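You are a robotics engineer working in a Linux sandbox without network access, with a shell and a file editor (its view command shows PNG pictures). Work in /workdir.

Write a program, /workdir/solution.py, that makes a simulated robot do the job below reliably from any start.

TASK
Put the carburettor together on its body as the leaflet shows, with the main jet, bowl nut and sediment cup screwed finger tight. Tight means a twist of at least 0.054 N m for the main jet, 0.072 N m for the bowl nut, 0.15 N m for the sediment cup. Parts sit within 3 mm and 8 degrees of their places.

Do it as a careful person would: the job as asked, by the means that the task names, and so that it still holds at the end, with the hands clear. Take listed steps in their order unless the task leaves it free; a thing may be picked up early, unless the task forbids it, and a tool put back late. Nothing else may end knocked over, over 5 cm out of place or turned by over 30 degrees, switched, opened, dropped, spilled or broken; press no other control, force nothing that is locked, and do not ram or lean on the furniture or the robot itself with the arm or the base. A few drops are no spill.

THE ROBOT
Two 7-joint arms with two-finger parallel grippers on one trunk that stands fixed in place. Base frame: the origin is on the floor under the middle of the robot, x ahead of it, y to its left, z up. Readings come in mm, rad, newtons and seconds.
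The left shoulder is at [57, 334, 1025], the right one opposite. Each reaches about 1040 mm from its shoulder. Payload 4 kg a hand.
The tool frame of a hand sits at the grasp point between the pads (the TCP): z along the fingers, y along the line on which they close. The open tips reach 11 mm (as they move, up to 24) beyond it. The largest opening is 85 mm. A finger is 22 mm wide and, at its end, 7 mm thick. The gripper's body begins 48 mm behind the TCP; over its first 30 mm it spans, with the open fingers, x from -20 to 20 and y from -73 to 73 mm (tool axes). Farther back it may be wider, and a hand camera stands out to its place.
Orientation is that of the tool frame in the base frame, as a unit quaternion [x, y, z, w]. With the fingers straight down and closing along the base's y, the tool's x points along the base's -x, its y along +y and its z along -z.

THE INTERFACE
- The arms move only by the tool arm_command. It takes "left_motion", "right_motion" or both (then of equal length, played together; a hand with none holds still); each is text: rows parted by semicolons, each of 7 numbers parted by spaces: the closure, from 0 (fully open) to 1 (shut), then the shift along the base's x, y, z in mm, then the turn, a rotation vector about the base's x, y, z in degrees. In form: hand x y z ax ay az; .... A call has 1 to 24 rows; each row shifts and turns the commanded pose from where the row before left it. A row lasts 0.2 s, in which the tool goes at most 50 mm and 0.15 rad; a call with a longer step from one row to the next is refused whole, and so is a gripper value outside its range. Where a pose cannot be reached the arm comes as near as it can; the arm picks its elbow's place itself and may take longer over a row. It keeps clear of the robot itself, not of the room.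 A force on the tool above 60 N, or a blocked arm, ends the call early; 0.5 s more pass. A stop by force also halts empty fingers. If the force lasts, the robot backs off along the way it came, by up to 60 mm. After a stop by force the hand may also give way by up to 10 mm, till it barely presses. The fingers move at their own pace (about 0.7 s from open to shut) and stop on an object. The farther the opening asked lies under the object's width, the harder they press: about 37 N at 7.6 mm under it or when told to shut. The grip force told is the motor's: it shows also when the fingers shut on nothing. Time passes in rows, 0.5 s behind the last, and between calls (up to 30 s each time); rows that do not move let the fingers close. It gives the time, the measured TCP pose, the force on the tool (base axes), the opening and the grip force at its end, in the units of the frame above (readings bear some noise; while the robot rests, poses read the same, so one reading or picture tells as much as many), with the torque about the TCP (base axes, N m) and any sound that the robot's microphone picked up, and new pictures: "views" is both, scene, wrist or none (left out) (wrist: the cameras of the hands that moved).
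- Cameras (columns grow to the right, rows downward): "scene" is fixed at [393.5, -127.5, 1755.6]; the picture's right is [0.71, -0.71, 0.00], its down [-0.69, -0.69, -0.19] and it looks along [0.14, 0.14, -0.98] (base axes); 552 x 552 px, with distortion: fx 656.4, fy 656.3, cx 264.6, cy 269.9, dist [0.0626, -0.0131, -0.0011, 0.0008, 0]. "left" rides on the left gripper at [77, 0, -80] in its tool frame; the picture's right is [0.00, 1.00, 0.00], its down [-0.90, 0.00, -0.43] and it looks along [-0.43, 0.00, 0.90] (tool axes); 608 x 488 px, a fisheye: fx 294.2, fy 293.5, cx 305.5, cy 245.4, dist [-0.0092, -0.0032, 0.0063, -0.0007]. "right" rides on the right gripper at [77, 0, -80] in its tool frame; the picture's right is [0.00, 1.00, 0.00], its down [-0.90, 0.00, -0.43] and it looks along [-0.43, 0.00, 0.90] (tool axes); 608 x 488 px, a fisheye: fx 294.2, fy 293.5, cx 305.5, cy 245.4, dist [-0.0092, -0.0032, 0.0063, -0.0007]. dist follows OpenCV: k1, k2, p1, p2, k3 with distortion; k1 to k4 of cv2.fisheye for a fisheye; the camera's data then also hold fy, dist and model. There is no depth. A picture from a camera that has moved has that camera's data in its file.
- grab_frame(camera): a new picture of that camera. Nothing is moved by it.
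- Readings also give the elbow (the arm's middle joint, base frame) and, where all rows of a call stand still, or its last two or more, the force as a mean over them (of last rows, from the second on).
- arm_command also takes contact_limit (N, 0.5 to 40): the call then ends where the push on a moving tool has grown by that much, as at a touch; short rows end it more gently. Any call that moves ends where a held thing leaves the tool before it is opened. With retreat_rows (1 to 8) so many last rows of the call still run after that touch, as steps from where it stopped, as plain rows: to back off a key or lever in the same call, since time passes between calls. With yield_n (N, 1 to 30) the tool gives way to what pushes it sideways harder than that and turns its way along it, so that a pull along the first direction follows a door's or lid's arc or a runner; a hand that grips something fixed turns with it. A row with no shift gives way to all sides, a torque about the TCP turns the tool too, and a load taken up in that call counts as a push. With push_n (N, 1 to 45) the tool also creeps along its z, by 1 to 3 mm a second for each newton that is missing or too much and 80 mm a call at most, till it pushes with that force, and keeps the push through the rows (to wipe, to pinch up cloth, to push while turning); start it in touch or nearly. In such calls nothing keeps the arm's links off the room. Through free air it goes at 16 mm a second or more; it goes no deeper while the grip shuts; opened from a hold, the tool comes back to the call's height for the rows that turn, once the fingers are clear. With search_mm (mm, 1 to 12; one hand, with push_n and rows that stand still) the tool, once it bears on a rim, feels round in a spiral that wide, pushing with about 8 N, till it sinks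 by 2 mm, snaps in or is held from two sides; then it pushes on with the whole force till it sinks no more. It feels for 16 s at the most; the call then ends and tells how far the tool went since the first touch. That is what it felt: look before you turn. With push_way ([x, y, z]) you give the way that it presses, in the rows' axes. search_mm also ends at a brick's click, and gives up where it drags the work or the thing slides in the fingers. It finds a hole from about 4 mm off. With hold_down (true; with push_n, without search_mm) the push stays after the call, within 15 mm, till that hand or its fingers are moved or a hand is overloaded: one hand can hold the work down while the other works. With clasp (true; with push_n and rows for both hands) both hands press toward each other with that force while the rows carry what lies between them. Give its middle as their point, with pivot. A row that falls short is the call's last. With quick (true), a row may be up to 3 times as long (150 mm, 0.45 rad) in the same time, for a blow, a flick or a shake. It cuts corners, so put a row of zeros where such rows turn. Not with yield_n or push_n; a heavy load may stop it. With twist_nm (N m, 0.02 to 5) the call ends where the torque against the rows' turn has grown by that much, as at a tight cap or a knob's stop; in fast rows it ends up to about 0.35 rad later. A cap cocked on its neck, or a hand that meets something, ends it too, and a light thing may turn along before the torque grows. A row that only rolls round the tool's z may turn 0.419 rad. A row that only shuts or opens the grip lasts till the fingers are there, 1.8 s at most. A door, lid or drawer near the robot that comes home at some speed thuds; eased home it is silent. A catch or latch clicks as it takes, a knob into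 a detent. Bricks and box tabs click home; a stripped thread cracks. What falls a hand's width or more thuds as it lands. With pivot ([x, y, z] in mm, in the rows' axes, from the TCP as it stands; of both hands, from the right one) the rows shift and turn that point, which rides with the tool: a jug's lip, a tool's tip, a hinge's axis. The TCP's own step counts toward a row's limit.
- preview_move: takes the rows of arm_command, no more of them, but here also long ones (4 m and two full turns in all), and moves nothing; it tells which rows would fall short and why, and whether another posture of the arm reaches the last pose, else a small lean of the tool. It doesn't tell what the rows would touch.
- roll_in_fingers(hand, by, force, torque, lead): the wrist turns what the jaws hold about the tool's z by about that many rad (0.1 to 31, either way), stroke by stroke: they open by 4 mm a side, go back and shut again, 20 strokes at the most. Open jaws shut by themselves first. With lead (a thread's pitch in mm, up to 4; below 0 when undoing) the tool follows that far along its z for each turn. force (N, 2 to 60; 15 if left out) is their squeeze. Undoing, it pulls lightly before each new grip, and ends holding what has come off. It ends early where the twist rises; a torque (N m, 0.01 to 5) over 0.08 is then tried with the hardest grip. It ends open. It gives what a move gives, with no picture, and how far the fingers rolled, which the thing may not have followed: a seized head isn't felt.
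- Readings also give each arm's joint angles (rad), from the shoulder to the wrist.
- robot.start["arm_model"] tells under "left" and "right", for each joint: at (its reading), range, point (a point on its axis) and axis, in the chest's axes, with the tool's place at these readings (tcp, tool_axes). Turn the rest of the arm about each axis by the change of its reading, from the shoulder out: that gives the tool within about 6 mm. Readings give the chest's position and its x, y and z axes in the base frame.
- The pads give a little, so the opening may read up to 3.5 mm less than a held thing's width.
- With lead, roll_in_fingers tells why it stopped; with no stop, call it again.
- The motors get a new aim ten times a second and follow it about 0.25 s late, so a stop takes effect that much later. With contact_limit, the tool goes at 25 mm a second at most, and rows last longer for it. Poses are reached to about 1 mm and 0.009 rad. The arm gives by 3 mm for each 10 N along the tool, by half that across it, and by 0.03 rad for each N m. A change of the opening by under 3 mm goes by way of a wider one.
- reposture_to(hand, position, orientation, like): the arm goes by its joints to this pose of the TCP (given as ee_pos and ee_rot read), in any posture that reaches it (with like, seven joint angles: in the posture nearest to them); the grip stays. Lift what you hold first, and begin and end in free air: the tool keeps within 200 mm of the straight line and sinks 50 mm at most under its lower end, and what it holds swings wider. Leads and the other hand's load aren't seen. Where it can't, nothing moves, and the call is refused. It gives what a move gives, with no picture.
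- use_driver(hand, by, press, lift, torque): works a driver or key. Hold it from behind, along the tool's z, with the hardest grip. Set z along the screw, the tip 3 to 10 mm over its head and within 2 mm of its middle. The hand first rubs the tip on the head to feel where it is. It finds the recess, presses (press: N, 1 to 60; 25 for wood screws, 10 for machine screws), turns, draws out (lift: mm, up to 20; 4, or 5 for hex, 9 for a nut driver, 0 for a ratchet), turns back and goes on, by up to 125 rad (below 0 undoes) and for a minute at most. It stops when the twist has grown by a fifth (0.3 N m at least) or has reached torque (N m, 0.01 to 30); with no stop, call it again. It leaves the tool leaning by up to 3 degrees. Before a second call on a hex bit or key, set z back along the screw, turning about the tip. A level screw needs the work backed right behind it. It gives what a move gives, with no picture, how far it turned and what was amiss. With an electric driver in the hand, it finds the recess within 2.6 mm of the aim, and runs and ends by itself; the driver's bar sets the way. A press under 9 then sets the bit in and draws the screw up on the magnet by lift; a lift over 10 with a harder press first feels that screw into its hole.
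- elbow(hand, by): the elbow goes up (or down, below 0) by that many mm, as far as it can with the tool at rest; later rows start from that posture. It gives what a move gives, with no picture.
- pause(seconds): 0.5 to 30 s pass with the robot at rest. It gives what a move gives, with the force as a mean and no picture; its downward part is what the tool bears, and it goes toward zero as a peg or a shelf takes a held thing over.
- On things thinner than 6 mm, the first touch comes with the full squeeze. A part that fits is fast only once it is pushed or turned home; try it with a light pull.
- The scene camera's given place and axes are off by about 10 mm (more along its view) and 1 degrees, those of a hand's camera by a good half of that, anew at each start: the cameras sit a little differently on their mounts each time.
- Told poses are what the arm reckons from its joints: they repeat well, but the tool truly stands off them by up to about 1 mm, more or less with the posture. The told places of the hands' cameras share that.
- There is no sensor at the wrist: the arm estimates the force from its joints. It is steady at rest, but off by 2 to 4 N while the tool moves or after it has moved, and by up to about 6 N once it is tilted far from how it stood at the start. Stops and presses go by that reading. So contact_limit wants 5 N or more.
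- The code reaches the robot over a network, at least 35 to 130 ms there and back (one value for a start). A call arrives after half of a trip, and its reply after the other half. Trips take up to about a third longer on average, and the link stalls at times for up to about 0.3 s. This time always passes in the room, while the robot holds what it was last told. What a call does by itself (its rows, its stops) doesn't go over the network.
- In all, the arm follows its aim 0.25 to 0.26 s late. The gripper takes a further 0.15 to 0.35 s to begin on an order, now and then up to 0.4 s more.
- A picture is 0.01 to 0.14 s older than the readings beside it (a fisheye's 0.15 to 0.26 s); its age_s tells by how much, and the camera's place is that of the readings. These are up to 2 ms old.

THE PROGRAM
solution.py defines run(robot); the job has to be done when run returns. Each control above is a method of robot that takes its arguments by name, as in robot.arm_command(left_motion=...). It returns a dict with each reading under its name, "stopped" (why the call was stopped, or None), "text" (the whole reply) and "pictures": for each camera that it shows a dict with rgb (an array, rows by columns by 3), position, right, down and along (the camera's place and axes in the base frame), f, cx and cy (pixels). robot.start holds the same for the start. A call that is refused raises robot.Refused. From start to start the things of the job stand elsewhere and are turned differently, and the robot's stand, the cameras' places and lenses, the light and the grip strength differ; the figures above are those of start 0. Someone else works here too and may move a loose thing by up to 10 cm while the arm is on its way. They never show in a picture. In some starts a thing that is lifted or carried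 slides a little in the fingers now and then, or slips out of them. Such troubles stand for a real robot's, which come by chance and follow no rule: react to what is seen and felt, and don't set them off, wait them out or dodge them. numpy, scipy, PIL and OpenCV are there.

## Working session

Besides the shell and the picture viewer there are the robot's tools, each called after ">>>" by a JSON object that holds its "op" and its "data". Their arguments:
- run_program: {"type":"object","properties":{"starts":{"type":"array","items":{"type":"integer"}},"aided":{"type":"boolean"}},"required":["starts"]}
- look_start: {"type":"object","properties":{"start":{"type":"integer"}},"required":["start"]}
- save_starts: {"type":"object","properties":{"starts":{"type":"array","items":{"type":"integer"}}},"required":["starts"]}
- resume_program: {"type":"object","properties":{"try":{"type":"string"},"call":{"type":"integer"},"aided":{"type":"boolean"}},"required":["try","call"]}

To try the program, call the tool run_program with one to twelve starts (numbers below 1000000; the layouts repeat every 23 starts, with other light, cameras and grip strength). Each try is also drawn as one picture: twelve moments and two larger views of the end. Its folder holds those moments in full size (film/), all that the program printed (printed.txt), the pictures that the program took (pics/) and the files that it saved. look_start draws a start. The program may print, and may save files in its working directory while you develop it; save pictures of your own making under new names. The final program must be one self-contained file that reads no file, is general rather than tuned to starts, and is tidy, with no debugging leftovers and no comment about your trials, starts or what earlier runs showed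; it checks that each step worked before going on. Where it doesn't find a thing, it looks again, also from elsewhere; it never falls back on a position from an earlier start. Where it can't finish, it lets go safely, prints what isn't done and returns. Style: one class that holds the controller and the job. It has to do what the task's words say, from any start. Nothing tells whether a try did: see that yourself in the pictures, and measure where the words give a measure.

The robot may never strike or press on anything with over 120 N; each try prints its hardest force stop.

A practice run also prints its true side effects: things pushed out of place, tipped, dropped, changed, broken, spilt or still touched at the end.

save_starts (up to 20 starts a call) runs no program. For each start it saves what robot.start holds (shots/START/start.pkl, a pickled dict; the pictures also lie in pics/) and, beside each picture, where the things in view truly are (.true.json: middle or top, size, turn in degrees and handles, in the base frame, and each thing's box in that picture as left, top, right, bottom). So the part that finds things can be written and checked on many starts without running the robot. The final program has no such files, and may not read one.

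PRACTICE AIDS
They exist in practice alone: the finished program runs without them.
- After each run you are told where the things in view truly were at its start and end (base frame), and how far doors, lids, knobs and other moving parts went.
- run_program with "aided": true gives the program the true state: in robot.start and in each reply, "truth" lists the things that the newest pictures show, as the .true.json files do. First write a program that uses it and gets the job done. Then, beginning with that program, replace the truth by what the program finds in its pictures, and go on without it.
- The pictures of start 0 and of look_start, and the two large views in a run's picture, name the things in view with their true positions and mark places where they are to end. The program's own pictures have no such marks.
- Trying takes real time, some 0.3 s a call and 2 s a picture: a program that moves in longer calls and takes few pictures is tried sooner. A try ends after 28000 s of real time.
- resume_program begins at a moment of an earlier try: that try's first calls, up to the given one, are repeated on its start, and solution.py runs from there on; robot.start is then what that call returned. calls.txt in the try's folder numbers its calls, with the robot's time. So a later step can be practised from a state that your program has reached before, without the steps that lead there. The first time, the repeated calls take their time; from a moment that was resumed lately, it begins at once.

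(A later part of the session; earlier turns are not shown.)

>>> {"op": "run_program", "data": {"starts": [2,7], "aided": true}}

```text
start 2: the program ran to its end; ended at 1759 s after 792 calls; force stops 0; side effects: float carb cup seal on the floor; picture: runs/031_start2/film.png
truly, at the start (base frame, mm): emulsion tube middle [569.0, 44.0, 750.0], turned 132.0 degrees; float needle middle [530.0, 32.0, 750.0], turned -11.0 degrees; float middle [525.0, 306.0, 748.0], turned 19.0 degrees; hinge pin middle [540.0, -13.0, 755.0], turned -33.0 degrees; bowl seal middle [672.0, -112.0, 759.0], turned -9.0 degrees; float bowl middle [798.0, -39.0, 755.0], turned -50.0 degrees; fibre washer middle [517.0, 195.0, 761.0], turned -43.0 degrees; fuel strainer middle [423.0, 77.0, 751.0], turned 133.0 degrees; cup seal middle [576.0, 141.0, 761.0], turned -43.0 degrees; main jet middle [582.0, -37.0, 754.0], turned 112.0 degrees; bowl nut middle [597.0, 205.0, 745.0], turned -173.0 degrees; sediment cup middle [777.0, -161.0, 756.0], turned -169.0 degrees; jet board middle [514.0, 162.0, 750.0], turned -43.0 degrees; notched rest middle [539.0, -13.0, 747.0], turned -33.0 degrees; seal board middle [672.0, -112.0, 749.0], turned -9.0 degrees; carburettor leaflet middle [823.0, 158.0, 873.0], turned -45.0 degrees
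truly, at the end (base frame, mm): float needle middle [668.0, 24.0, 804.0], turned -16.0 degrees; float middle [679.0, 36.0, 814.0], turned -45.0 degrees; bowl seal middle [679.0, 36.0, 801.0], turned 48.0 degrees; float bowl middle [679.0, 35.0, 817.0], turned -117.0 degrees; fibre washer middle [679.0, 35.0, 833.0], turned -45.0 degrees; fuel strainer middle [727.0, -12.0, 811.0], turned 125.0 degrees; cup seal middle [433.0, -278.0, 1.0], turned -152.0 degrees; main jet middle [679.0, 35.0, 829.0], turned 135.0 degrees; bowl nut middle [679.0, 35.0, 840.0], turned -32.0 degrees; sediment cup middle [777.0, -161.0, 756.0], turned -169.0 degrees; jet board middle [514.0, 162.0, 750.0], turned -43.0 degrees; notched rest middle [540.0, -13.0, 747.0], turned -33.0 degrees; carburettor leaflet middle [823.0, 158.0, 873.0], turned -45.0 degrees; seal board middle [672.0, -112.0, 749.0], turned -9.0 degrees

start 7: the program ran to its end; ended at 1218 s after 568 calls; force stops 0; side effects: none; picture: runs/031_start7/film.png
truly, at the start (base frame, mm): emulsion tube middle [318.0, -562.0, 750.0], turned -171.0 degrees; float needle middle [296.0, -590.0, 750.0], turned -152.0 degrees; float middle [215.0, -338.0, 748.0], turned -40.0 degrees; hinge pin middle [253.0, -452.0, 755.0], turned -63.0 degrees; bowl seal middle [299.0, -674.0, 759.0], turned -122.0 degrees; float bowl middle [369.0, -793.0, 755.0], turned 159.0 degrees; fibre washer middle [376.0, -285.0, 761.0], turned -90.0 degrees; fuel strainer middle [320.0, -510.0, 751.0], turned 162.0 degrees; cup seal middle [376.0, -365.0, 761.0], turned -90.0 degrees; main jet middle [429.0, -356.0, 754.0], turned -96.0 degrees; bowl nut middle [330.0, -445.0, 745.0], turned 110.0 degrees;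 sediment cup middle [264.0, -512.0, 756.0], turned 36.0 degrees; door lever middle [616.0, 161.0, 1021.0], turned to -0.0 degrees (shut 0.0, open 40.0); seal board middle [299.0, -674.0, 749.0], turned -122.0 degrees; carburettor leaflet middle [573.0, -444.0, 873.0], turned -93.0 degrees; notched rest middle [253.0, -452.0, 747.0], turned -63.0 degrees
truly, at the end (base frame, mm): emulsion tube middle [405.0, -505.0, 804.0], turned -152.0 degrees; float needle middle [390.0, -505.0, 804.0], turned -104.0 degrees; float middle [405.0, -505.0, 814.0], turned -90.0 degrees; hinge pin middle [385.0, -505.0, 819.0], turned 89.0 degrees; bowl seal middle [405.0, -506.0, 801.0], turned 2.0 degrees; float bowl middle [405.0, -505.0, 817.0], turned -149.0 degrees; fibre washer middle [405.0, -504.0, 833.0], turned -91.0 degrees; fuel strainer middle [405.0, -573.0, 811.0], turned -168.0 degrees; cup seal middle [405.0, -573.0, 801.0], turned -80.0 degrees; main jet middle [405.0, -505.0, 829.0], turned -149.0 degrees; bowl nut middle [405.0, -505.0, 840.0], turned 50.0 degrees; sediment cup middle [405.0, -573.0, 819.0], turned 67.0 degrees; carburettor leaflet middle [573.0, -444.0, 873.0], turned -93.0 degrees; seal board middle [299.0, -674.0, 749.0], turned -122.0 degrees; notched rest middle [253.0, -452.0, 747.0], turned -63.0 degrees; jet board middle [350.0, -305.0, 750.0], turned -90.0 degrees
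truly, parts that move: door lever turns from 0 (shut) to 40 (open) degrees: -0 at the start, -0 to -0 on the way, -0 at the end; door turns from 0 (shut) to 100 (open) degrees: 0 at the start, 0 to 0 on the way, 0 at the end
```

```bash
cd /workdir; grep -v '^   #' runs/031_start2/log.txt | awk '/= survey/,0' | grep -v '^> \|= fit -\|= fit 0.0' | cut -c1-190
```

```text
= survey [678.64  35.17 740.06] [  0.47 -33.73 -96.78   0.08  -0.53  -0.26] table 740.06 missing []
CHECKPOINT emulsion tube 49 cpu 134 real 247
= fit 0.40 emulsion tube at [569.24  44.37 749.86] tilt 0 | err [ 0.2  0.4 -0.1] true tilt 0
= choose_grasp emulsion tube cost 2 direct True (array([-0.07,  0.  , 26.15]), array([30.,  2.]))
= see_grip [-0.51 -0.03 25.74] [3.3 0. ] merit 0.22 emulsion tube at [568.1   44.06 774.65] tilt 1 | err [ 0.1  0.1 -0.3] true tilt 1
= see_grip [-0.45  0.02 25.75] [3.2 0. ] merit 0.19 emulsion tube at [679.33  35.12 852.57] tilt 0 | err [-0.7  0.1 -0.4] true tilt 2
= see_grip [-0.44  0.05 25.75] [3.2 0.1] merit 0.21 emulsion tube at [678.04  35.33 838.07] tilt 0 | err [-1.   0.3  0.1] true tilt 2
SEAT emulsion tube 0.81 stuck -1.00 None | true (array([-0.34,  0.84, -0.06]), 0)
CHECKPOINT main jet 84 cpu 137 real 312
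= fit 0.34 main jet at [581.66 -37.04 754.07] tilt 0 | err [-0.3 -0.   0.1] true tilt 0
= choose_grasp main jet cost 2 direct True (array([ 0.16,  0.  , 19.7 ]), array([30.,  2.]))
= see_grip [-0.25  0.07 18.85] [ 2.8 -0. ] merit 0.27 main jet at [582.14 -37.06 778.86] tilt 0 | err [-0.9 -0.1 -0.1] true tilt 1
= see_grip [-0.26  0.06 18.85] [ 2.5 -0. ] merit 0.18 main jet at [678.01  34.47 856.36] tilt 0 | err [-1.  -0.5  0.4] true tilt 1
= see_grip [-0.24  0.07 18.85] [ 2.1 -0. ] merit 0.21 main jet at [679.33  35.28 841.86] tilt 1 | err [-0.7 -0.7 -0.1] true tilt 1
= roll ('main jet', 5.499999999999999)  the twist at the wrist rose to the torque asked for
= tighten main jet True
= touch [  3.   -2.  102.8] 0.46
CHECKPOINT float needle 126 cpu 142 real 467
= fit 0.37 float needle at [529.62  32.42 750.06] tilt 0 | err [-0.4  0.4  0.1] true tilt 0
= choose_grasp float needle cost 0 direct True (array([ 4.  , -0.  , 28.64]), array([40.,  0.]))
= see_grip [ 3.12  0.26 28.97] [ 0.4 -0. ] merit 0.38 float needle at [529.32  31.49 774.65] tilt 0 | err [-0.7 -0.5 -0.3] true tilt 0
= see_grip [ 3.13  0.27 28.97] [ 0.6 -0. ] merit 0.34 float needle at [668.52  23.77 840.55] tilt 1 | err [ 0.5 -0.2  0.5] true tilt 1
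= see_grip [ 3.13  0.28 28.97] [ 0.7 -0. ] merit 0.22 float needle at [667.88  24.37 825.88] tilt 0 | err [-0.1  0.4 -0.1] true tilt 1
SEAT float needle 0.26 stuck 0.26 (array([ 0.91, -0.24,  9.98]), 1) | true (array([ 0.37,  0.08, -0.06]), 0)
SEAT float needle 0.27 stuck 0.27 (array([-0.16,  0.32,  3.83]), 3) | true (array([ 0.37,  0.08, -0.06]), 0)
CHECKPOINT float 163 cpu 145 real 521
= fit 0.56 float at [525.12 305.81 747.87] tilt 0 | err [ 0.1 -0.2 -0.1] true tilt 0
= choose_grasp float cost 55 direct False (array([ 1.04,  0.  , 17.56]), array([136.,  15.]))
= see_grip [ 0.67  0.1  18.12] [14.1 -0. ] merit 0.55 float at [525.12 305.55 772.67] tilt 1 | err [ 0.1 -0.5 -0.3] true tilt 0
= fit 0.59 float at [344.33 214.16 747.89] tilt 0 | err [ 0.3 -0.8 -0.1] true tilt 0
= choose_grasp float cost 3 direct True (array([ 0.14,  0.  , 17.42]), array([-158.,    2.]))
= see_grip [-0.51  0.21 17.5 ] [3.9 0.1] merit 0.55 float at [344.35 213.18 772.49] tilt 2 | err [-0.7 -0.8  0.5] true tilt 0
= see_grip [-0.35  0.2  17.49] [4.8 0.1] merit 0.52 float at [677.42  35.78 860.22] tilt 1 | err [-0.6 -0.2  0.2] true tilt 2
= see_grip [-0.37  0.22 17.49] [5.2 0.2] merit 0.52 float at [678.46  35.04 845.55] tilt 0 | err [-0.5  0.  -0.5] true tilt 2
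SEAT float 0.56 stuck 0.55 (array([0.57, 0.28, 1.34]), 2) | true (array([-0.34,  0.84, -0.06]), 0)
SEAT float 0.53 stuck 0.53 (array([0.6 , 0.52, 0.79]), 1) | true (array([-0.34,  0.84, -0.06]), 0)
CHECKPOINT hinge pin 222 cpu 154 real 618
= fit 0.26 hinge pin at [538.93 -13.94 755.05] tilt 0 | err [-1.1 -0.9  0.1] true tilt 15
= choose_grasp hinge pin cost 1 direct True (array([ 5.  ,  0.  , 19.69]), array([180.,   0.]))
= SLID [ 4.4   0.   23.53] [ 0. -0.] hinge pin at [536.97 -14.19 775.07] tilt 0 | err [-1.  -2.2 -3.9] true tilt 15
hinge pin: it has slid in the fingers
= fit 0.40 hinge pin at [459.43  14.16 741.46] tilt 0 | err [ 0.4 -0.8 -0.5] true tilt 15
= choose_grasp hinge pin cost 5 direct True (array([ 5. ,  0. , 23.1]), array([-0.,  0.]))
= see_grip [ 5.06 -0.   22.55] [ 0. -0.] merit 0.50 hinge pin at [459.89  14.33 761.95] tilt 0 | err [-0.1 -0.7 -0. ] true tilt 15
= see_grip [ 5.33  0.   22.55] [ 0. -0.] merit 0.48 hinge pin at [664.65  21.81 846.45] tilt 0 | err [-0.4 -0.2 -0.5] true tilt 15
= see_grip [ 5.28  0.   22.55] [ 0.  -0.1] merit 0.48 hinge pin at [664.58  21.42 832.65] tilt 0 | err [-0.4  0.4 -0.3] true tilt 15
SEAT hinge pin 0.26 stuck 0.29 (array([-0.21, -1.37,  4.79]), 4) | true (array([ 0.38,  0.04, -0.06]), 15)
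SEAT hinge pin 0.25 stuck 0.27 (array([ 0.37, -0.52,  4.41]), 1) | true (array([ 0.38,  0.04, -0.06]), 15)
CHECKPOINT bowl seal 283 cpu 159 real 707
= fit 0.65 bowl seal at [ 672.38 -111.49  759.06] tilt 0 | err [0.4 0.5 0.1] true tilt 0
= choose_grasp bowl seal cost 16 direct True (array([-0.  , 26.95, 20.91]), array([0., 0.]))
= see_grip [-0.22 27.31 20.33] [ 0.2 -0.1] merit 0.55 bowl seal at [ 671.82 -112.3   783.97] tilt 0 | err [-0.2 -0.3 -0. ] true tilt 1
= see_grip [-0.18 27.51 20.3 ] [ 0.2 -0.2] merit 0.44 bowl seal at [678.97  34.8  848.57] tilt 0 | err [-0.  -0.2 -0.4] true tilt 1
= see_grip [-0.08 27.62 20.27] [ 0.2 -0.3] merit 0.43 bowl seal at [678.82  34.59 833.9 ] tilt 0 | err [-0.2 -0.4 -0.1] true tilt 1
SEAT bowl seal 0.60 stuck 0.60 (array([-0.15,  0.16,  2.34]), 2) | true (array([-0.33, -0.57, -0.06]), 0)
SEAT bowl seal 0.57 stuck 0.56 (array([-0.1 ,  0.13,  2.56]), 2) | true (array([-0.33, -0.57, -0.06]), 0)
CHECKPOINT float bowl 320 cpu 168 real 775
= fit 0.50 float bowl at [797.64 -39.18 755.05] tilt 0 | err [-0.4 -0.2  0.1] true tilt 0
= choose_grasp float bowl cost 55 direct False (array([ 1.29,  0.  , 14.16]), array([20., 15.]))
= see_grip [ 1.66  0.01 14.88] [12.3  0.2] merit 0.41 float bowl at [798.88 -39.16 779.72] tilt 2 | err [ 0.9 -0.2 -0.3] true tilt 0
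= fit 0.38 float bowl at [343.25 131.73 755.04] tilt 0 | err [ 0.3 -0.3  0. ] true tilt 0
= choose_grasp float bowl cost 2 direct True (array([ 0.17,  0.  , 13.99]), array([60.,  2.]))
= see_grip [ 0.68  0.07 13.79] [1.5 0. ] merit 0.30 float bowl at [343.27 131.67 779.94] tilt 1 | err [ 0.3 -0.3 -0.1] true tilt 0
= see_grip [ 0.73  0.05 13.78] [1.6 0.1] merit 0.33 float bowl at [678.59  35.36 860.24] tilt 0 | err [0.6 0.4 0.2] true tilt 1
= see_grip [ 0.52  0.06 13.76] [1.4 0.1] merit 0.32 float bowl at [678.46  35.4  845.86] tilt 0 | err [-0.5  0.4 -0.1] true tilt 1
SEAT float bowl 0.47 stuck 0.49 (array([0.26, 0.06, 0.39]), 4) | true (array([-0.34,  0.84, -0.06]), 0)
SEAT float bowl 0.45 stuck 0.44 (array([0.39, 0.19, 0.01]), 1) | true (array([-0.34,  0.84, -0.06]), 0)
CHECKPOINT fibre washer 381 cpu 179 real 902
= fit 0.53 fibre washer at [516.66 194.28 761.14] tilt 0 | err [-0.3 -0.7  0.1] true tilt 0
= choose_grasp fibre washer cost 3 direct True (array([ 0.09,  0.  , 21.64]), array([90.,  2.]))
= see_grip [ 0.1   0.04 22.18] [2.1 0. ] merit 0.50 fibre washer at [516.35 194.77 785.54] tilt 0 | err [ 0.4 -0.2 -0.5] true tilt 2
= see_grip [ 0.11  0.03 22.18] [2.2 0. ] merit 0.42 fibre washer at [678.1   35.79 867.04] tilt 0 | err [ 0.1 -0.2  0. ] true tilt 1
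= see_grip [ 0.2   0.04 22.18] [2.2 0. ] merit 0.38 fibre washer at [678.38  35.64 851.84] tilt 0 | err [-0.6 -0.4 -0.2] true tilt 1
SEAT fibre washer 0.56 stuck 0.58 (array([ 1.33, -1.05,  5.58]), 1) | true (array([ 0.37,  0.14, -0.06]), 0)
SEAT fibre washer 0.52 stuck 0.53 (array([ 0.  , -0.3 ,  0.62]), 5) | true (array([ 0.37,  0.14, -0.06]), 0)
CHECKPOINT bowl nut 418 cpu 182 real 972
= fit 0.47 bowl nut at [596.6  204.47 745.56] tilt 0 | err [-0.4 -0.5  0.6] true tilt 0
= choose_grasp bowl nut cost 51 direct False (array([ 0.52, -0.  , 21.22]), array([90., 10.]))
= see_grip [ 0.54  0.11 21.22] [9.5 0. ] merit 0.43 bowl nut at [596.51 204.05 770.51] tilt 1 | err [ 0.5  0.  -0.5] true tilt 0
= fit 0.47 bowl nut at [471.93  30.59 745.52] tilt 0 | err [-0.1 -0.4  0.5] true tilt 0
= choose_grasp bowl nut cost 3 direct True (array([ 0.1 ,  0.  , 21.18]), array([30.,  2.]))
= see_grip [ 0.44  0.13 21.62] [2. 0.] merit 0.51 bowl nut at [472.66  30.69 769.3 ] tilt 0 | err [-0.3 -0.3 -0.7] true tilt 0
= see_grip [ 0.33  0.23 21.63] [2.1 0.1] merit 0.40 bowl nut at [678.33  35.57 871.9 ] tilt 0 | err [-0.7 -0.4 -0.1] true tilt 0
= see_grip [ 0.48  0.28 21.63] [1.7 0.1] merit 0.33 bowl nut at [678.72  34.47 856.89] tilt 0 | err [-0.3 -0.5 -0.1] true tilt 0
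= roll ('bowl nut', 7.749999999999999)  the twist at the wrist rose to the torque asked for
= tighten bowl nut False
= touch [  3.   -2.  105.5] -0.04
CHECKPOINT fuel strainer 487 cpu 187 real 1339
= fit 0.39 fuel strainer at [423.23  76.45 751.05] tilt 0 | err [ 0.2 -0.6  0. ] true tilt 0
= choose_grasp fuel strainer cost 4 direct True (array([-0.14, -0.  , 26.19]), array([50.,  4.]))
= see_grip [ 0.37  0.03 25.92] [2.7 0. ] merit 0.35 fuel strainer at [422.97  76.92 775.87] tilt 1 | err [-0.  -0.1 -0.1] true tilt 0
= see_grip [ 0.63  0.04 25.92] [2.3 0. ] merit 0.28 fuel strainer at [719.66 -16.34 841.04] tilt 0 | err [ 0.7 -0.3  0. ] true tilt 1
= see_grip [-0.    0.13 25.91] [2.3 0. ] merit 0.33 fuel strainer at [724.96 -12.85 826.31] tilt 0 | err [-0.   0.2  0.3] true tilt 1
SEAT fuel strainer 0.36 stuck 0.38 (array([ 0.14, -0.43,  3.46]), 3) | true (array([-0.45,  0.85, -0.06]), 0)
SEAT fuel strainer 0.39 stuck 0.38 (array([-0.28, -0.11,  1.76]), 3) | true (array([-0.45,  0.85, -0.06]), 0)
CHECKPOINT cup seal 527 cpu 191 real 1398
= fit 0.62 cup seal at [575.58 140.46 761.18] tilt 0 | err [-0.4 -0.5  0.2] true tilt 0
= choose_grasp cup seal cost 4 direct True (array([ 0.21,  0.  , 20.63]), array([-0.,  4.]))
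= see_grip [-0.09  0.11 20.57] [ 5.  -0.1] merit 0.61 cup seal at [575.41 139.81 785.87] tilt 1 | err [-0.6 -0.2 -1.1] true tilt 1
= see_grip [-0.16  0.22 20.57] [ 4.7 -0.1] merit 0.48 cup seal at [727.24 -13.83 831.11] tilt 1 | err [-0.8 -0.8 -0.9] true tilt 2
= see_grip [-0.19  0.3  20.57] [ 4.7 -0.1] merit 0.49 cup seal at [727.16 -12.81 816.79] tilt 0 | err [-0.8 -0.8 -0.2] true tilt 1
= SLID [ 0.04  0.2  20.11] [24.3 -0.1] cup seal at [727.08 -12.59 811.85] tilt 21 | err [ 0.1 -0.6 -1.1] true tilt 21
cup seal: it has slid in the fingers
= fit 0.61 cup seal at [570.59 -94.48 740.88] tilt 0 | err [-0.4 -0.5 -0.1] true tilt 0
= choose_grasp cup seal cost 23 direct True (array([-10.65,   0.  ,  23.62]), array([20., 20.]))
= see_grip [-9.58 -0.01 23.74] [20.6 -0. ] merit 0.65 cup seal at [571.08 -94.41 766.32] tilt 1 | err [ 0.1 -0.4  0.3] true tilt 0
cup seal: it slipped out of the fingers
= fit 0.10 cup seal at [680.22  37.62 832.5 ] tilt 0 | err [247.2 315.6 831.5] true tilt 0
cup seal: it is not to be found
= fit 0.20 cup seal at [580.26 137.81 761.16] tilt 0 | err [147.3 415.8 760.2] true tilt 0
cup seal: it is not to be found
= fit 0.18 cup seal at [580.03 138.69 761.15] tilt 0 | err [147.  416.7 760.1] true tilt 0
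= fit 0.12 cup seal at [681.95  38.41 830.9 ] tilt 0 | err [248.9 316.4 829.9] true tilt 0
= fit 0.10 cup seal at [692.61  23.34 832.5 ] tilt 0 | err [259.6 301.3 831.5] true tilt 0
= fit 0.16 cup seal at [692.9   28.09 832.5 ] tilt 0 | err [259.9 306.1 831.5] true tilt 0
cup seal: it is not to be found
= fit 0.19 cup seal at [579.85 138.82 761.15] tilt 0 | err [146.8 416.8 760.2] true tilt 0
cup seal: it is not to be found
END cpu 488 real 2281
```

```bash
cd /workdir && grep -v '^   #' runs/031_start7/log.txt | awk '/= survey/,0' | grep -v '^> \|= fit -\|= fit 0.0' | cut -c1-170
```

```text
= survey [ 404.44 -504.62  739.66] [   0.47  -28.12 -110.64   -0.25    0.12   -0.01] table 739.66 missing []
CHECKPOINT emulsion tube 53 cpu 106 real 215
= fit 0.37 emulsion tube at [ 318.19 -561.54  749.48] tilt 0 | err [ 0.2  0.5 -0.5] true tilt 0
= choose_grasp emulsion tube cost 0 direct True (array([ 0.  ,  0.  , 26.15]), array([-30.,   0.]))
= see_grip [-1.09 -0.   24.71] [ 0. -0.] merit 0.27 emulsion tube at [ 317.04 -560.51  774.78] tilt 0 | err [-1.   1.5 -0.2] true tilt 1
= see_grip [-0.88 -0.03 24.72] [-0.3 -0. ] merit 0.19 emulsion tube at [ 404.47 -505.01  851.89] tilt 0 | err [-1.5 -0.  -0.1] true tilt 0
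= see_grip [-0.54 -0.08 24.72] [ 0.5 -0. ] merit 0.26 emulsion tube at [ 404.81 -504.97  837.58] tilt 1 | err [-1.2  0.  -0.4] true tilt 0
SEAT emulsion tube 0.89 stuck -1.00 None | true (array([0.38, 0.56, 0.34]), 0)
CHECKPOINT main jet 86 cpu 109 real 274
= fit 0.31 main jet at [ 428.1  -355.55  753.66] tilt 0 | err [-0.9  0.4 -0.3] true tilt 0
= choose_grasp main jet cost 11 direct True (array([ 0. ,  0. , 19.7]), array([30.,  0.]))
= see_grip [-0.26  0.04 19.64] [0.1 0. ] merit 0.22 main jet at [ 427.81 -356.07  778.56] tilt 0 | err [-0.2 -0.1 -0.4] true tilt 0
= see_grip [-0.27  0.02 19.64] [-0.2  0.1] merit 0.17 main jet at [ 403.95 -504.16  855.96] tilt 0 | err [-1.  -0.2 -0. ] true tilt 0
= see_grip [-0.27  0.02 19.64] [-0.6  0.1] merit 0.22 main jet at [ 405.11 -505.59  841.06] tilt 1 | err [-0.9  0.4 -0.9] true tilt 0
= roll ('main jet', 5.499999999999999)  the twist at the wrist rose to the torque asked for
= tighten main jet True
= touch [  3.   -2.  102.8] 0.60
CHECKPOINT float needle 132 cpu 115 real 428
= fit 0.30 float needle at [ 295.9  -589.69  749.65] tilt 0 | err [-0.1  0.3 -0.4] true tilt 0
= choose_grasp float needle cost 0 direct True (array([ 4.  , -0.  , 28.64]), array([-50.,   0.]))
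= see_grip [ 3.79 -0.1  27.74] [-0.1  0.1] merit 0.36 float needle at [ 295.33 -589.61  774.25] tilt 0 | err [-0.7  0.4 -0.7] true tilt 1
= see_grip [ 3.59 -0.21 27.74] [-0.6  0. ] merit 0.26 float needle at [ 388.75 -503.74  840.97] tilt 1 | err [-1.3  0.3 -0. ] true tilt 1
= see_grip [ 3.1  -0.18 27.74] [-0.9  0. ] merit 0.08 float needle at [ 389.04 -504.66  824.95] tilt 1 | err [-1.   0.3 -1.1] true tilt 2
SEAT float needle 0.28 stuck 0.30 (array([ 0.48, -0.88,  5.19]), 4) | true (array([0.38, 1.06, 0.34]), 0)
SEAT float needle 0.32 stuck 0.21 (array([-0.42, -0.66, 10.28]), 2) | true (array([0.38, 1.06, 0.34]), 0)
CHECKPOINT float 169 cpu 119 real 483
= fit 0.38 float at [ 213.85 -337.36  747.5 ] tilt 0 | err [-1.1  0.6 -0.5] true tilt 0
= choose_grasp float cost 60 direct False (array([ 0.44,  0.  , 17.66]), array([136., -20.]))
= see_grip [-0.17  0.14 18.13] [-19.1   0. ] merit 0.41 float at [ 213.03 -338.78  771.01] tilt 0 | err [-2.   0.2 -1. ] true tilt 0
= fit 0.56 float at [ 375.48 -144.07  747.48] tilt 0 | err [-0.5 -0.1 -0.5] true tilt 0
= choose_grasp float cost 1 direct True (array([ 0.  ,  0.  , 17.42]), array([-158.,    0.]))
= see_grip [-0.89  0.08 17.31] [-0.1  0.1] merit 0.53 float at [ 374.56 -144.39  772.09] tilt 0 | err [-1.4 -0.4 -0.9] true tilt 0
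= see_grip [-1.19  0.02 17.31] [-0.2  0.1] merit 0.53 float at [ 403.86 -504.13  859.79] tilt 0 | err [-1.1 -0.1 -1.2] true tilt 0
= see_grip [-1.19  0.01 17.31] [-0.4  0.2] merit 0.52 float at [ 405.06 -504.13  845.5 ] tilt 0 | err [-0.9 -0.1 -0.5] true tilt 0
SEAT float 0.55 stuck 0.55 (array([ 0.55, -0.01,  0.65]), 2) | true (array([0.38, 1.56, 0.34]), 0)
SEAT float 0.52 stuck 0.52 (array([0.63, 0.13, 0.15]), 2) | true (array([0.38, 1.56, 0.34]), 0)
CHECKPOINT hinge pin 233 cpu 128 real 594
= fit 0.24 hinge pin at [ 252.79 -451.29  754.75] tilt 0 | err [-0.2  0.7 -0.3] true tilt 15
= choose_grasp hinge pin cost 15 direct True (array([ 5.69,  0.  , 19.75]), array([-180.,   10.]))
= see_grip [ 5.88 -0.   19.62] [0.1 0. ] merit 0.56 hinge pin at [ 253.32 -451.71  779.78] tilt 10 | err [ 0.3  1.3 -0.2] true tilt 15
= see_grip [ 6.25 -0.   19.62] [0.1 0. ] merit 0.34 hinge pin at [ 385.19 -504.72  846.69] tilt 0 | err [-0.8  0.3 -0.3] true tilt 5
= see_grip [ 6.38 -0.   19.62] [0. 0.] merit 0.34 hinge pin at [ 385.22 -504.72  832.39] tilt 0 | err [-0.8  0.3 -0.6] true tilt 5
SEAT hinge pin 0.29 stuck 0.17 (array([ 0.4 , -0.53,  5.32]), 4) | true (array([0.39, 0.26, 0.34]), 15)
CHECKPOINT bowl seal 268 cpu 131 real 643
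= fit 0.65 bowl seal at [ 298.87 -673.38  758.64] tilt 0 | err [-0.1  0.6 -0.4] true tilt 0
= choose_grasp bowl seal cost 17 direct True (array([-0.  , 26.95, 20.91]), array([-90.,   0.]))
= see_grip [-0.32 27.29 21.04] [-1. -0.] merit 0.54 bowl seal at [ 299.71 -672.93  783.28] tilt 1 | err [-0.3  1.1 -0.7] true tilt 1
= see_grip [-0.37 27.47 21.01] [-1.1 -0.1] merit 0.49 bowl seal at [ 403.44 -504.94  847.54] tilt 0 | err [-0.6  0.1 -1.5] true tilt 1
= see_grip [-0.47 27.5  20.99] [-0.6 -0.2] merit 0.47 bowl seal at [ 404.68 -505.19  833.63] tilt 1 | err [-0.3 -0.2 -1.4] true tilt 1
SEAT bowl seal 0.56 stuck 0.57 (array([ 0.02, -0.42,  2.6 ]), 2) | true (array([1.38, 0.56, 3.34]), 5)
SEAT bowl seal 0.56 stuck 0.57 (array([ 0.05, -0.82,  3.29]), 6) | true (array([1.38, 0.56, 3.34]), 5)
CHECKPOINT float bowl 304 cpu 144 real 720
= fit 0.48 float bowl at [ 369.26 -792.18  754.64] tilt 0 | err [ 0.3  0.8 -0.4] true tilt 0
= choose_grasp float bowl cost 0 direct True (array([ 0.  ,  0.  , 13.99]), array([-50.,   0.]))
= see_grip [-0.23  0.03 13.47] [-2.3 -0. ] merit 0.37 float bowl at [ 369.1  -791.99  779.94] tilt 2 | err [-0.9  1.  -0.1] true tilt 0
= see_grip [ 0.23  0.06 13.49] [-3.4  0.1] merit 0.36 float bowl at [ 404.67 -504.69  859.51] tilt 1 | err [-0.3  0.3 -0.5] true tilt 2
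= see_grip [ 0.05  0.01 13.51] [-3.4  0.1] merit 0.35 float bowl at [ 405.14 -504.04  845.61] tilt 0 | err [-0.9 -0.  -0.4] true tilt 3
SEAT float bowl 0.46 stuck 0.46 (array([-0.23, -0.93,  1.35]), 2) | true (array([0.38, 0.56, 0.34]), 0)
SEAT float bowl 0.41 stuck 0.43 (array([-0.03, -0.42,  0.12]), 1) | true (array([0.38, 0.56, 0.34]), 0)
CHECKPOINT fibre washer 339 cpu 148 real 785
= fit 0.57 fibre washer at [ 375.47 -285.09  760.77] tilt 0 | err [-0.5 -0.1 -0.2] true tilt 0
= choose_grasp fibre washer cost 1 direct True (array([ 0.  ,  0.  , 21.64]), array([0., 0.]))
= see_grip [-0.99  0.02 22.02] [ 0.6 -0. ] merit 0.47 fibre washer at [ 375.06 -285.51  785.97] tilt 1 | err [-0.9 -0.5 -0. ] true tilt 2
= see_grip [-0.91  0.05 22.03] [ 0.7 -0. ] merit 0.35 fibre washer at [ 404.62 -504.54  865.87] tilt 0 | err [-0.4  0.5 -0.1] true tilt 1
= see_grip [-0.86  0.07 22.03] [ 0.7 -0. ] merit 0.31 fibre washer at [ 404.77 -504.67  851.57] tilt 0 | err [-0.2  0.3 -0.4] true tilt 1
SEAT fibre washer 0.57 stuck 0.57 (array([-0.09, -1.1 ,  6.3 ]), 1) | true (array([-0.62,  0.56,  0.34]), 0)
SEAT fibre washer 0.50 stuck 0.51 (array([0.19, 0.28, 1.06]), 6) | true (array([-0.62,  0.56,  0.34]), 0)
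CHECKPOINT bowl nut 376 cpu 152 real 848
= fit 0.40 bowl nut at [ 329.5  -444.37  745.17] tilt 0 | err [-0.5  0.6  0.2] true tilt 0
= choose_grasp bowl nut cost 50 direct False (array([ 0.42, -0.  , 21.21]), array([-150.,    8.]))
= see_grip [ 0.    0.12 21.65] [9. 0.] merit 0.35 bowl nut at [ 329.16 -444.03  770.16] tilt 1 | err [-0.8  1.   0.2] true tilt 0
= fit 0.40 bowl nut at [ 414.23 -681.94  745.17] tilt 0 | err [-0.8  0.1  0.2] true tilt 0
= choose_grasp bowl nut cost 1 direct True (array([ 0.  ,  0.  , 21.18]), array([-30.,   0.]))
= see_grip [-0.    0.1  21.04] [0.6 0.1] merit 0.50 bowl nut at [ 414.35 -681.71  770.06] tilt 0 | err [-0.6  0.3  0.1] true tilt 0
= see_grip [-0.04  0.14 21.05] [0.7 0.1] merit 0.42 bowl nut at [ 404.38 -504.38  870.55] tilt 0 | err [-0.6  0.6 -0.4] true tilt 0
= see_grip [ 0.02  0.24 21.05] [0.1 0.1] merit 0.29 bowl nut at [ 404.66 -504.46  856.15] tilt 1 | err [-1.3 -0.5 -0.8] true tilt 1
= roll ('bowl nut', 7.749999999999999)  it turns too hard, or the strokes slip, at about 0.09 N m
= tighten bowl nut True
= touch [  3.   -2.  105.5] 0.10
CHECKPOINT fuel strainer 449 cpu 159 real 1236
= fit 0.38 fuel strainer at [ 319.26 -509.49  750.66] tilt 0 | err [-0.7  0.5 -0.3] true tilt 0
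= choose_grasp fuel strainer cost 0 direct True (array([ 0. ,  0. , 26.2]), array([-30.,   0.]))
= see_grip [ 0.21 -0.   26.14] [-1.6  0. ] merit 0.31 fuel strainer at [ 319.44 -509.74  775.56] tilt 1 | err [-0.6  0.3 -0.4] true tilt 0
= see_grip [ 0.13 -0.05 26.14] [-2. -0.] merit 0.30 fuel strainer at [ 404.7  -572.85  840.77] tilt 0 | err [-0.3  0.1 -0.2] true tilt 1
= see_grip [ 0.13 -0.08 26.14] [-2.5  0. ] merit 0.33 fuel strainer at [ 404.5  -571.92  826.27] tilt 1 | err [-0.5  0.1 -0.7] true tilt 1
SEAT fuel strainer 0.41 stuck 0.41 (array([-0.75, -0.44,  3.47]), 4) | true (array([0.38, 0.59, 0.34]), 0)
SEAT fuel strainer 0.40 stuck 0.40 (array([-0.45, -0.23,  2.12]), 3) | true (array([0.38, 0.59, 0.34]), 0)
CHECKPOINT cup seal 484 cpu 163 real 1292
= fit 0.63 cup seal at [ 375.29 -364.9   760.76] tilt 0 | err [-0.7  0.1 -0.2] true tilt 0
= choose_grasp cup seal cost 0 direct True (array([ 0.  ,  0.  , 20.62]), array([-10.,   0.]))
= see_grip [ 0.05  0.02 21.53] [0.9 0. ] merit 0.58 cup seal at [ 374.79 -364.45  785.57] tilt 1 | err [-1.2  0.6 -0.4] true tilt 1
= see_grip [-0.03 -0.04 21.53] [0.7 0.1] merit 0.53 cup seal at [ 404.6  -572.39  830.77] tilt 1 | err [-1.4  0.6 -1.2] true tilt 1
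= see_grip [-0.02 -0.03 21.53] [0.3 0.1] merit 0.46 cup seal at [ 404.59 -572.81  816.37] tilt 0 | err [-1.4  0.2 -0.6] true tilt 1
SEAT cup seal 0.54 stuck 0.53 (array([ 0.24, -0.21,  2.98]), 3) | true (array([0.38, 0.59, 0.34]), 0)
SEAT cup seal 0.48 stuck 0.45 (array([ 0.14, -0.22,  3.27]), 2) | true (array([0.38, 0.59, 0.34]), 0)
CHECKPOINT sediment cup 525 cpu 167 real 1349
= fit 0.36 sediment cup at [ 263.74 -511.53  756.16] tilt 0 | err [-0.3  0.5  0.2] true tilt 0
= choose_grasp sediment cup cost 0 direct True (array([ 0.  ,  0.  , 17.21]), array([-80.,   0.]))
= see_grip [-0.38  0.01 16.45] [0.1 0. ] merit 0.33 sediment cup at [ 263.56 -511.32  781.35] tilt 0 | err [-0.4  0.7  0.4] true tilt 0
= see_grip [-0.44  0.02 16.44] [-0.1  0.1] merit 0.22 sediment cup at [ 404.5  -572.29  860.45] tilt 1 | err [-0.5  0.7 -0.5] true tilt 1
= see_grip [-0.35  0.02 16.44] [-0.5  0.1] merit 0.18 sediment cup at [ 404.32 -572.86  845.76] tilt 0 | err [-0.7  0.1 -0.2] true tilt 0
= roll ('sediment cup', 4.552000000000002)  the twist at the wrist rose to the torque asked for
= tighten sediment cup True
= touch [71.  -2.  95.3] 0.30
The carburettor is together.
END cpu 171 real 1508
```

```bash
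cd /workdir && awk '/CHECKPOINT cup seal/,/not to be found/' runs/031_start2/log.txt | grep -v '= fit' | cut -c1-200 | head -95
```

```text
CHECKPOINT cup seal 527 cpu 191 real 1398
> locate cup seal
   #528 1104 arm_c 1  [725.4 -25.3 880.1] [85.8 10.2] F [ 1.3  0.1 -0.2] Tz -0.02 g 60.1 0.0 
   #529 1106 arm_c 9  [575.5 140.7 830.9] [87.2 -0.1] F [ 0.1 -0.1 -0.1] Tz 0.12 g 60.1 0.1 
   #530 1108 pause 1  [575.7 140.3 831.2] [87.2 -0. ] F [0.  0.2 0. ] Tz 0.08 g 59.6 0.0 
   #532 1111 arm_c 12  [575.3 139.9 830.7] [12.3 -0.1] F [ 1.2  1.  -0.1] Tz 0.22 g 59.6 0.0 
   #533 1112 pause 1  [575.4 139.9 830.7] [12.4 -0.1] F [ 1.2  0.8 -0.5] Tz 0.12 g 59.6 0.1 
= choose_grasp cup seal cost 4 direct True (array([ 0.21,  0.  , 20.63]), array([-0.,  4.]))
> pick cup seal
   #535 1114 arm_c 7  [573.2 138.  806.5] [46.2  4.1] F [ 1.1  1.3 -1.3] Tz 0.02 g 59.6 0.1 
   #536 1115 arm_c 1  [573.2 138.2 806.9] [46.2  4.2] F [ 1.4  0.6 -1.6] Tz 0.01 g 37.6 0.2 
   #537 1116 arm_c 1  [574.1 139.2 794.6] [46.2  3.6] F [ 2.5  0.5 -1.5] Tz 0.07 g 38.1 0.0 
   #538 1117 pause 1  [573.8 138.8 794.1] [46.2  3.6] F [ 2.   0.8 -1.7] Tz 0.07 g 38.1 0.0 
   #540 1119 arm_c 7 cl [573.9 139.1 781.3] [46.2  3.9] F [ 2.8  0.4 -1.3] Tz 0.07 g 37.6 0.1 
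   #541 1120 arm_c 1  [574.3 139.2 781.7] [46.2  4. ] F [ 2.5  0.4 -1.2] Tz 0.02 g 26.8 8.6 
   #542 1121 pause 1  [574.3 139.2 781.7] [46.2  4. ] F [ 2.5  0.5 -1.2] Tz 0.03 g 26.8 8.7 
   #543 1123 arm_c 4  [574.5 139.  788. ] [46.2  4. ] F [ 2.5  1.1 -1.2] Tz 0.04 g 26.8 8.4 
   #544 1124 arm_c 3  [574.8 138.8 806.9] [46.2  4. ] F [ 2.4  0.7 -0.3] Tz 0.09 g 26.8 8.3 
   #545 1125 pause 1  [574.4 138.9 806.4] [46.2  4. ] F [2.6 0.6 0.4] Tz 0.07 g 26.8 8.6 
= see_grip [-0.09  0.11 20.57] [ 5.  -0.1] merit 0.61 cup seal at [575.41 139.81 785.87] tilt 1 | err [-0.6 -0.2 -1.1] true tilt 1
> insert cup seal
   #547 1129 arm_c 14  [725.8 -14.8 851.9] [45.3  5.4] F [1.1 1.8 1.3] Tz 0.23 g 26.8 8.5 
   #548 1130 pause 1  [725.8 -14.9 851.6] [45.3  5.4] F [1.4 1.6 0.7] Tz 0.22 g 26.8 8.8 
= see_grip [-0.16  0.22 20.57] [ 4.7 -0.1] merit 0.48 cup seal at [727.24 -13.83 831.11] tilt 1 | err [-0.8 -0.8 -0.9] true tilt 2
   #550 1133 arm_c 8 cl [725.8 -13.7 837.2] [44.7  4.8] F [2.1 1.5 0.1] Tz 0.04 g 26.8 8.0 
   #551 1134 pause 1  [725.9 -13.7 837.3] [44.7  4.8] F [2.3 1.6 0.2] Tz 0.0 g 26.8 8.1 
= see_grip [-0.19  0.3  20.57] [ 4.7 -0.1] merit 0.49 cup seal at [727.16 -12.81 816.79] tilt 0 | err [-0.8 -0.8 -0.2] true tilt 1
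   #553 1136 arm_c 4 cl [725.2 -13.  830.4] [45.2  4.5] F [ 1.4  0.6 -0.3] Tz 0.07 g 26.8 8.3 
   #554 1137 arm_c 1  [725.4 -13.5 831.1] [45.3  4.4] F [ 0.8  1.8 -0.6] Tz 0.12 g 26.8 8.7 
   #555 1139 arm_c 5 cl [725.7 -13.4 825. ] [45.3  4.5] F [0.9 0.8 1.7] Tz 0.21 g 26.8 8.1 stopped in row 5 (right hand): the force on the tool changed by as much as was asked; the commanded pose now 
   #556 1140 arm_c 2  [725.5 -13.3 831.7] [45.3  4.1] F [2.1 1.7 0.2] Tz 0.08 g 26.8 8.4 
   #557 1141 pause 1  [725.6 -13.2 831.9] [45.3  4.1] F [2.  1.4 0.5] Tz 0.03 g 26.8 7.5 
= SLID [ 0.04  0.2  20.11] [24.3 -0.1] cup seal at [727.08 -12.59 811.85] tilt 21 | err [ 0.1 -0.6 -1.1] true tilt 21
cup seal: it has slid in the fingers
> recover
   #559 1144 arm_c 4  [725.7 -13.8 857.3] [45.3  4.1] F [2.2 0.7 0. ] Tz 0.07 g 26.8 7.9 
> set_down
   #560 1148 arm_c 17  [575.5 -92.6 790.5] [-65.6   4.4] F [1.2 0.6 0.1] Tz 0.13 g 26.0 6.9 
   #561 1150 elbow 1  [576.1 -92.1 790.9] [-65.6   4.4] F [ 1.2  1.3 -0.7] Tz 0.13 g 26.0 6.4 
   #562 1153 arm_c 17 cl [571.6 -94.6 764.7] [-65.6   3.9] F [1.8 0.5 0.9] Tz 0.09 g 26.0 6.8 stopped in row 16 (right hand): the force on the tool changed by as much as was asked; the commanded pose 
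   #563 1155 arm_c 1  [571.6 -94.6 764.7] [-65.6   3.9] F [1.8 0.4 0.3] Tz 0.12 g 36.7 0.0 
   #564 1156 arm_c 6  [571.3 -92.7 794.4] [-65.6   3.9] F [ 0.6  0.9 -0.7] Tz -0.12 g 36.7 0.1 
> locate cup seal
   #565 1158 arm_c 1  [571.8 -91.9 794.6] [-65.6   3.9] F [ 1.1  1.1 -0.4] Tz 0.05 g 60.7 0.1 
   #566 1160 arm_c 8  [571.4 -96.4 814.7] [-20.4   0.3] F [ 1.9  0.9 -1.3] Tz 0.0 g 60.7 0.0 
   #567 1161 pause 1  [571.4 -96.5 814.6] [-20.5   0.3] F [ 1.9  1.2 -0.8] Tz 0.03 g 60.7 0.0 
   #569 1164 arm_c 14  [572.  -95.7 815. ] [69.6 -0.2] F [ 2.2  0.4 -0.4] Tz 0.11 g 60.7 0.0 
   #570 1166 pause 1  [572.  -95.7 815.2] [69.5 -0.2] F [2.5 0.5 0. ] Tz 0.11 g 60.7 0.0 
= choose_grasp cup seal cost 23 direct True (array([-10.65,   0.  ,  23.62]), array([20., 20.]))
> pick cup seal
   #572 1170 arm_c 9  [564.  -97.1 789.8] [22.  19.9] F [1.5 2.1 0.7] Tz -0.01 g 60.7 0.1 
   #573 1171 arm_c 1  [564.  -97.1 789.7] [22.  19.9] F [1.3 2.4 0.7] Tz 0.02 g 37.6 0.1 
   #574 1172 arm_c 1  [567.9 -95.4 780. ] [21.4 19.9] F [ 0.7  0.  -0.1] Tz 0.02 g 37.6 0.2 
   #575 1173 pause 1  [567.5 -96.1 779.1] [21.4 19.9] F [0.4 0.3 0.1] Tz 0.1 g 37.6 0.0 
   #577 1175 arm_c 7 cl [572.1 -93.4 766.6] [21.5 20.3] F [ 0.7  1.8 -0.1] Tz 0.03 g 37.6 0.1 
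   #578 1176 arm_c 1  [571.7 -94.3 766.6] [21.5 20.3] F [1.  1.6 0.1] Tz -0.04 g 37.6 0.0 
   #579 1177 arm_c 1  [571.8 -94.3 766.8] [21.5 20.3] F [1.  1.6 0.4] Tz -0.07 g 26.0 6.3 
   #580 1178 pause 1  [571.8 -94.3 766.8] [21.5 20.3] F [0.9 1.8 0.4] Tz -0.11 g 26.0 6.0 
   #581 1180 arm_c 4  [571.9 -94.5 772.2] [21.5 20.3] F [ 1.3  1.3 -0.6] Tz -0.13 g 26.0 6.5 
   #582 1181 arm_c 3  [571.7 -94.3 791.9] [21.5 20.3] F [ 0.5  1.2 -0.7] Tz -0.02 g 26.0 5.9 
   #583 1182 pause 1  [571.8 -94.2 791.9] [21.5 20.3] F [ 1.1  1.4 -0.9] Tz -0.07 g 26.0 6.2 
= see_grip [-9.58 -0.01 23.74] [20.6 -0. ] merit 0.65 cup seal at [571.08 -94.41 766.32] tilt 1 | err [ 0.1 -0.4  0.3] true tilt 0
> insert cup seal
   #585 1185 arm_c 14  [ 597.7 -102.2  839.1] [38.3 -0. ] F [0.7 1.4 0.4] Tz 0.08 g 22.9 0.1 heard: thud | stopped in row 9 (right hand): the held thing left the tool; the commanded pose is now the me
cup seal: it slipped out of the fingers
> recover
   #586 1186 arm_c 1  [ 597.  -102.3  837.9] [38.3 -0.1] F [ 1.1  1.7 -0.7] Tz 0.16 g 26.8 0.0 
   #587 1187 arm_c 5  [ 596.8 -102.4  867.8] [38.3 -0.1] F [ 1.3  1.2 -0.1] Tz -0.02 g 26.8 0.0 
> locate cup seal
   #588 1188 arm_c 1  [ 596.8 -102.4  867.9] [38.3 -0.1] F [1.  1.4 0. ] Tz -0.07 g 59.6 0.1 
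   #589 1190 arm_c 6  [ 589.8 -108.2  819.7] [67.4  0.2] F [ 1.3  1.  -0.2] Tz 0.04 g 59.6 0.0 
   #590 1191 pause 1  [ 589.8 -108.1  819.7] [67.3  0.2] F [ 1.2  1.4 -0.3] Tz 0.05 g 59.6 0.1 
   #592 1195 arm_c 14  [ 590.7 -108.1  819.8] [-22.3  -0.3] F [ 0.7  1.5 -0.4] Tz 0.15 g 59.6 0.0 
   #593 1196 pause 1  [ 590.8 -108.3  820. ] [-22.3  -0.3] F [ 0.7  1.3 -1. ] Tz 0.13 g 59.6 0.0 
> look_over
   #595 1199 arm_c 8  [ 565.1 -117.9  887.9] [23.  10.1] F [1.6 1.1 0.8] Tz -0.07 g 59.6 0.0 
   #596 1200 pause 1  [ 565.4 -118.   887.9] [22.9 10.2] F [1.4 1.2 0.5] Tz -0.04 g 59.6 0.0 
> look_over
   #598 1209 arm_c 4  [596.5 -59.  887.7] [26.8  9.8] F [2.  0.1 1.7] Tz -0.03 g 59.6 0.0 
   #599 1210 pause 1  [597.4 -59.2 887.5] [26.7  9.9] F [2.6 0.5 0.8] Tz -0.07 g 59.6 0.1 
> look_over
   #601 1224 arm_c 5  [ 646.3 -176.4  887.9] [14.8 10.1] F [ 0.9 -0.1 -0.3] Tz 0.24 g 59.6 0.0 
   #602 1225 pause 1  [ 646.1 -176.2  887.9] [14.8 10.1] F [ 0.9  0.3 -0.6] Tz 0.19 g 59.6 0.2 
> look_over
   #604 1238 arm_c 8  [474.   -9.4 888.5] [37.7 10.2] F [ 1.6 -0.4 -0.5] Tz 0.19 g 59.6 0.0 
   #605 1240 pause 1  [474.3  -9.5 888.4] [37.6 10.1] F [ 1.7  0.  -0.5] Tz -0.03 g 59.6 0.1 
> look_over
   #607 1255 arm_c 10  [ 756.9 -158.8  888.2] [13.8  9.8] F [ 1.1  0.7 -0.3] Tz -0.02 g 59.6 0.0 
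   #608 1256 pause 1  [ 756.9 -158.9  887.9] [13.8  9.8] F [ 1.4  0.7 -0.5] Tz 0.06 g 59.6 0.2 
> look_over
   #610 1269 arm_c 11  [496.   96.  888.3] [44.2 10.2] F [1.2 0.2 0.3] Tz 0.11 g 59.6 0.0 
   #611 1270 pause 1  [495.8  96.1 888. ] [44.2 10.2] F [ 1.1  0.4 -0.1] Tz 0.17 g 59.6 0.1 
> look_over
   #613 1284 arm_c 13  [ 823.3 -251.4  880.7] [ 6.1 20. ] F [2.8 1.3 0.5] Tz 0.13 g 59.6 0.1 
   #614 1286 pause 1  [ 822.9 -250.8  880.8] [ 6.1 20. ] F [2.5 0.9 0.3] Tz 0.06 g 59.6 0.0 
```

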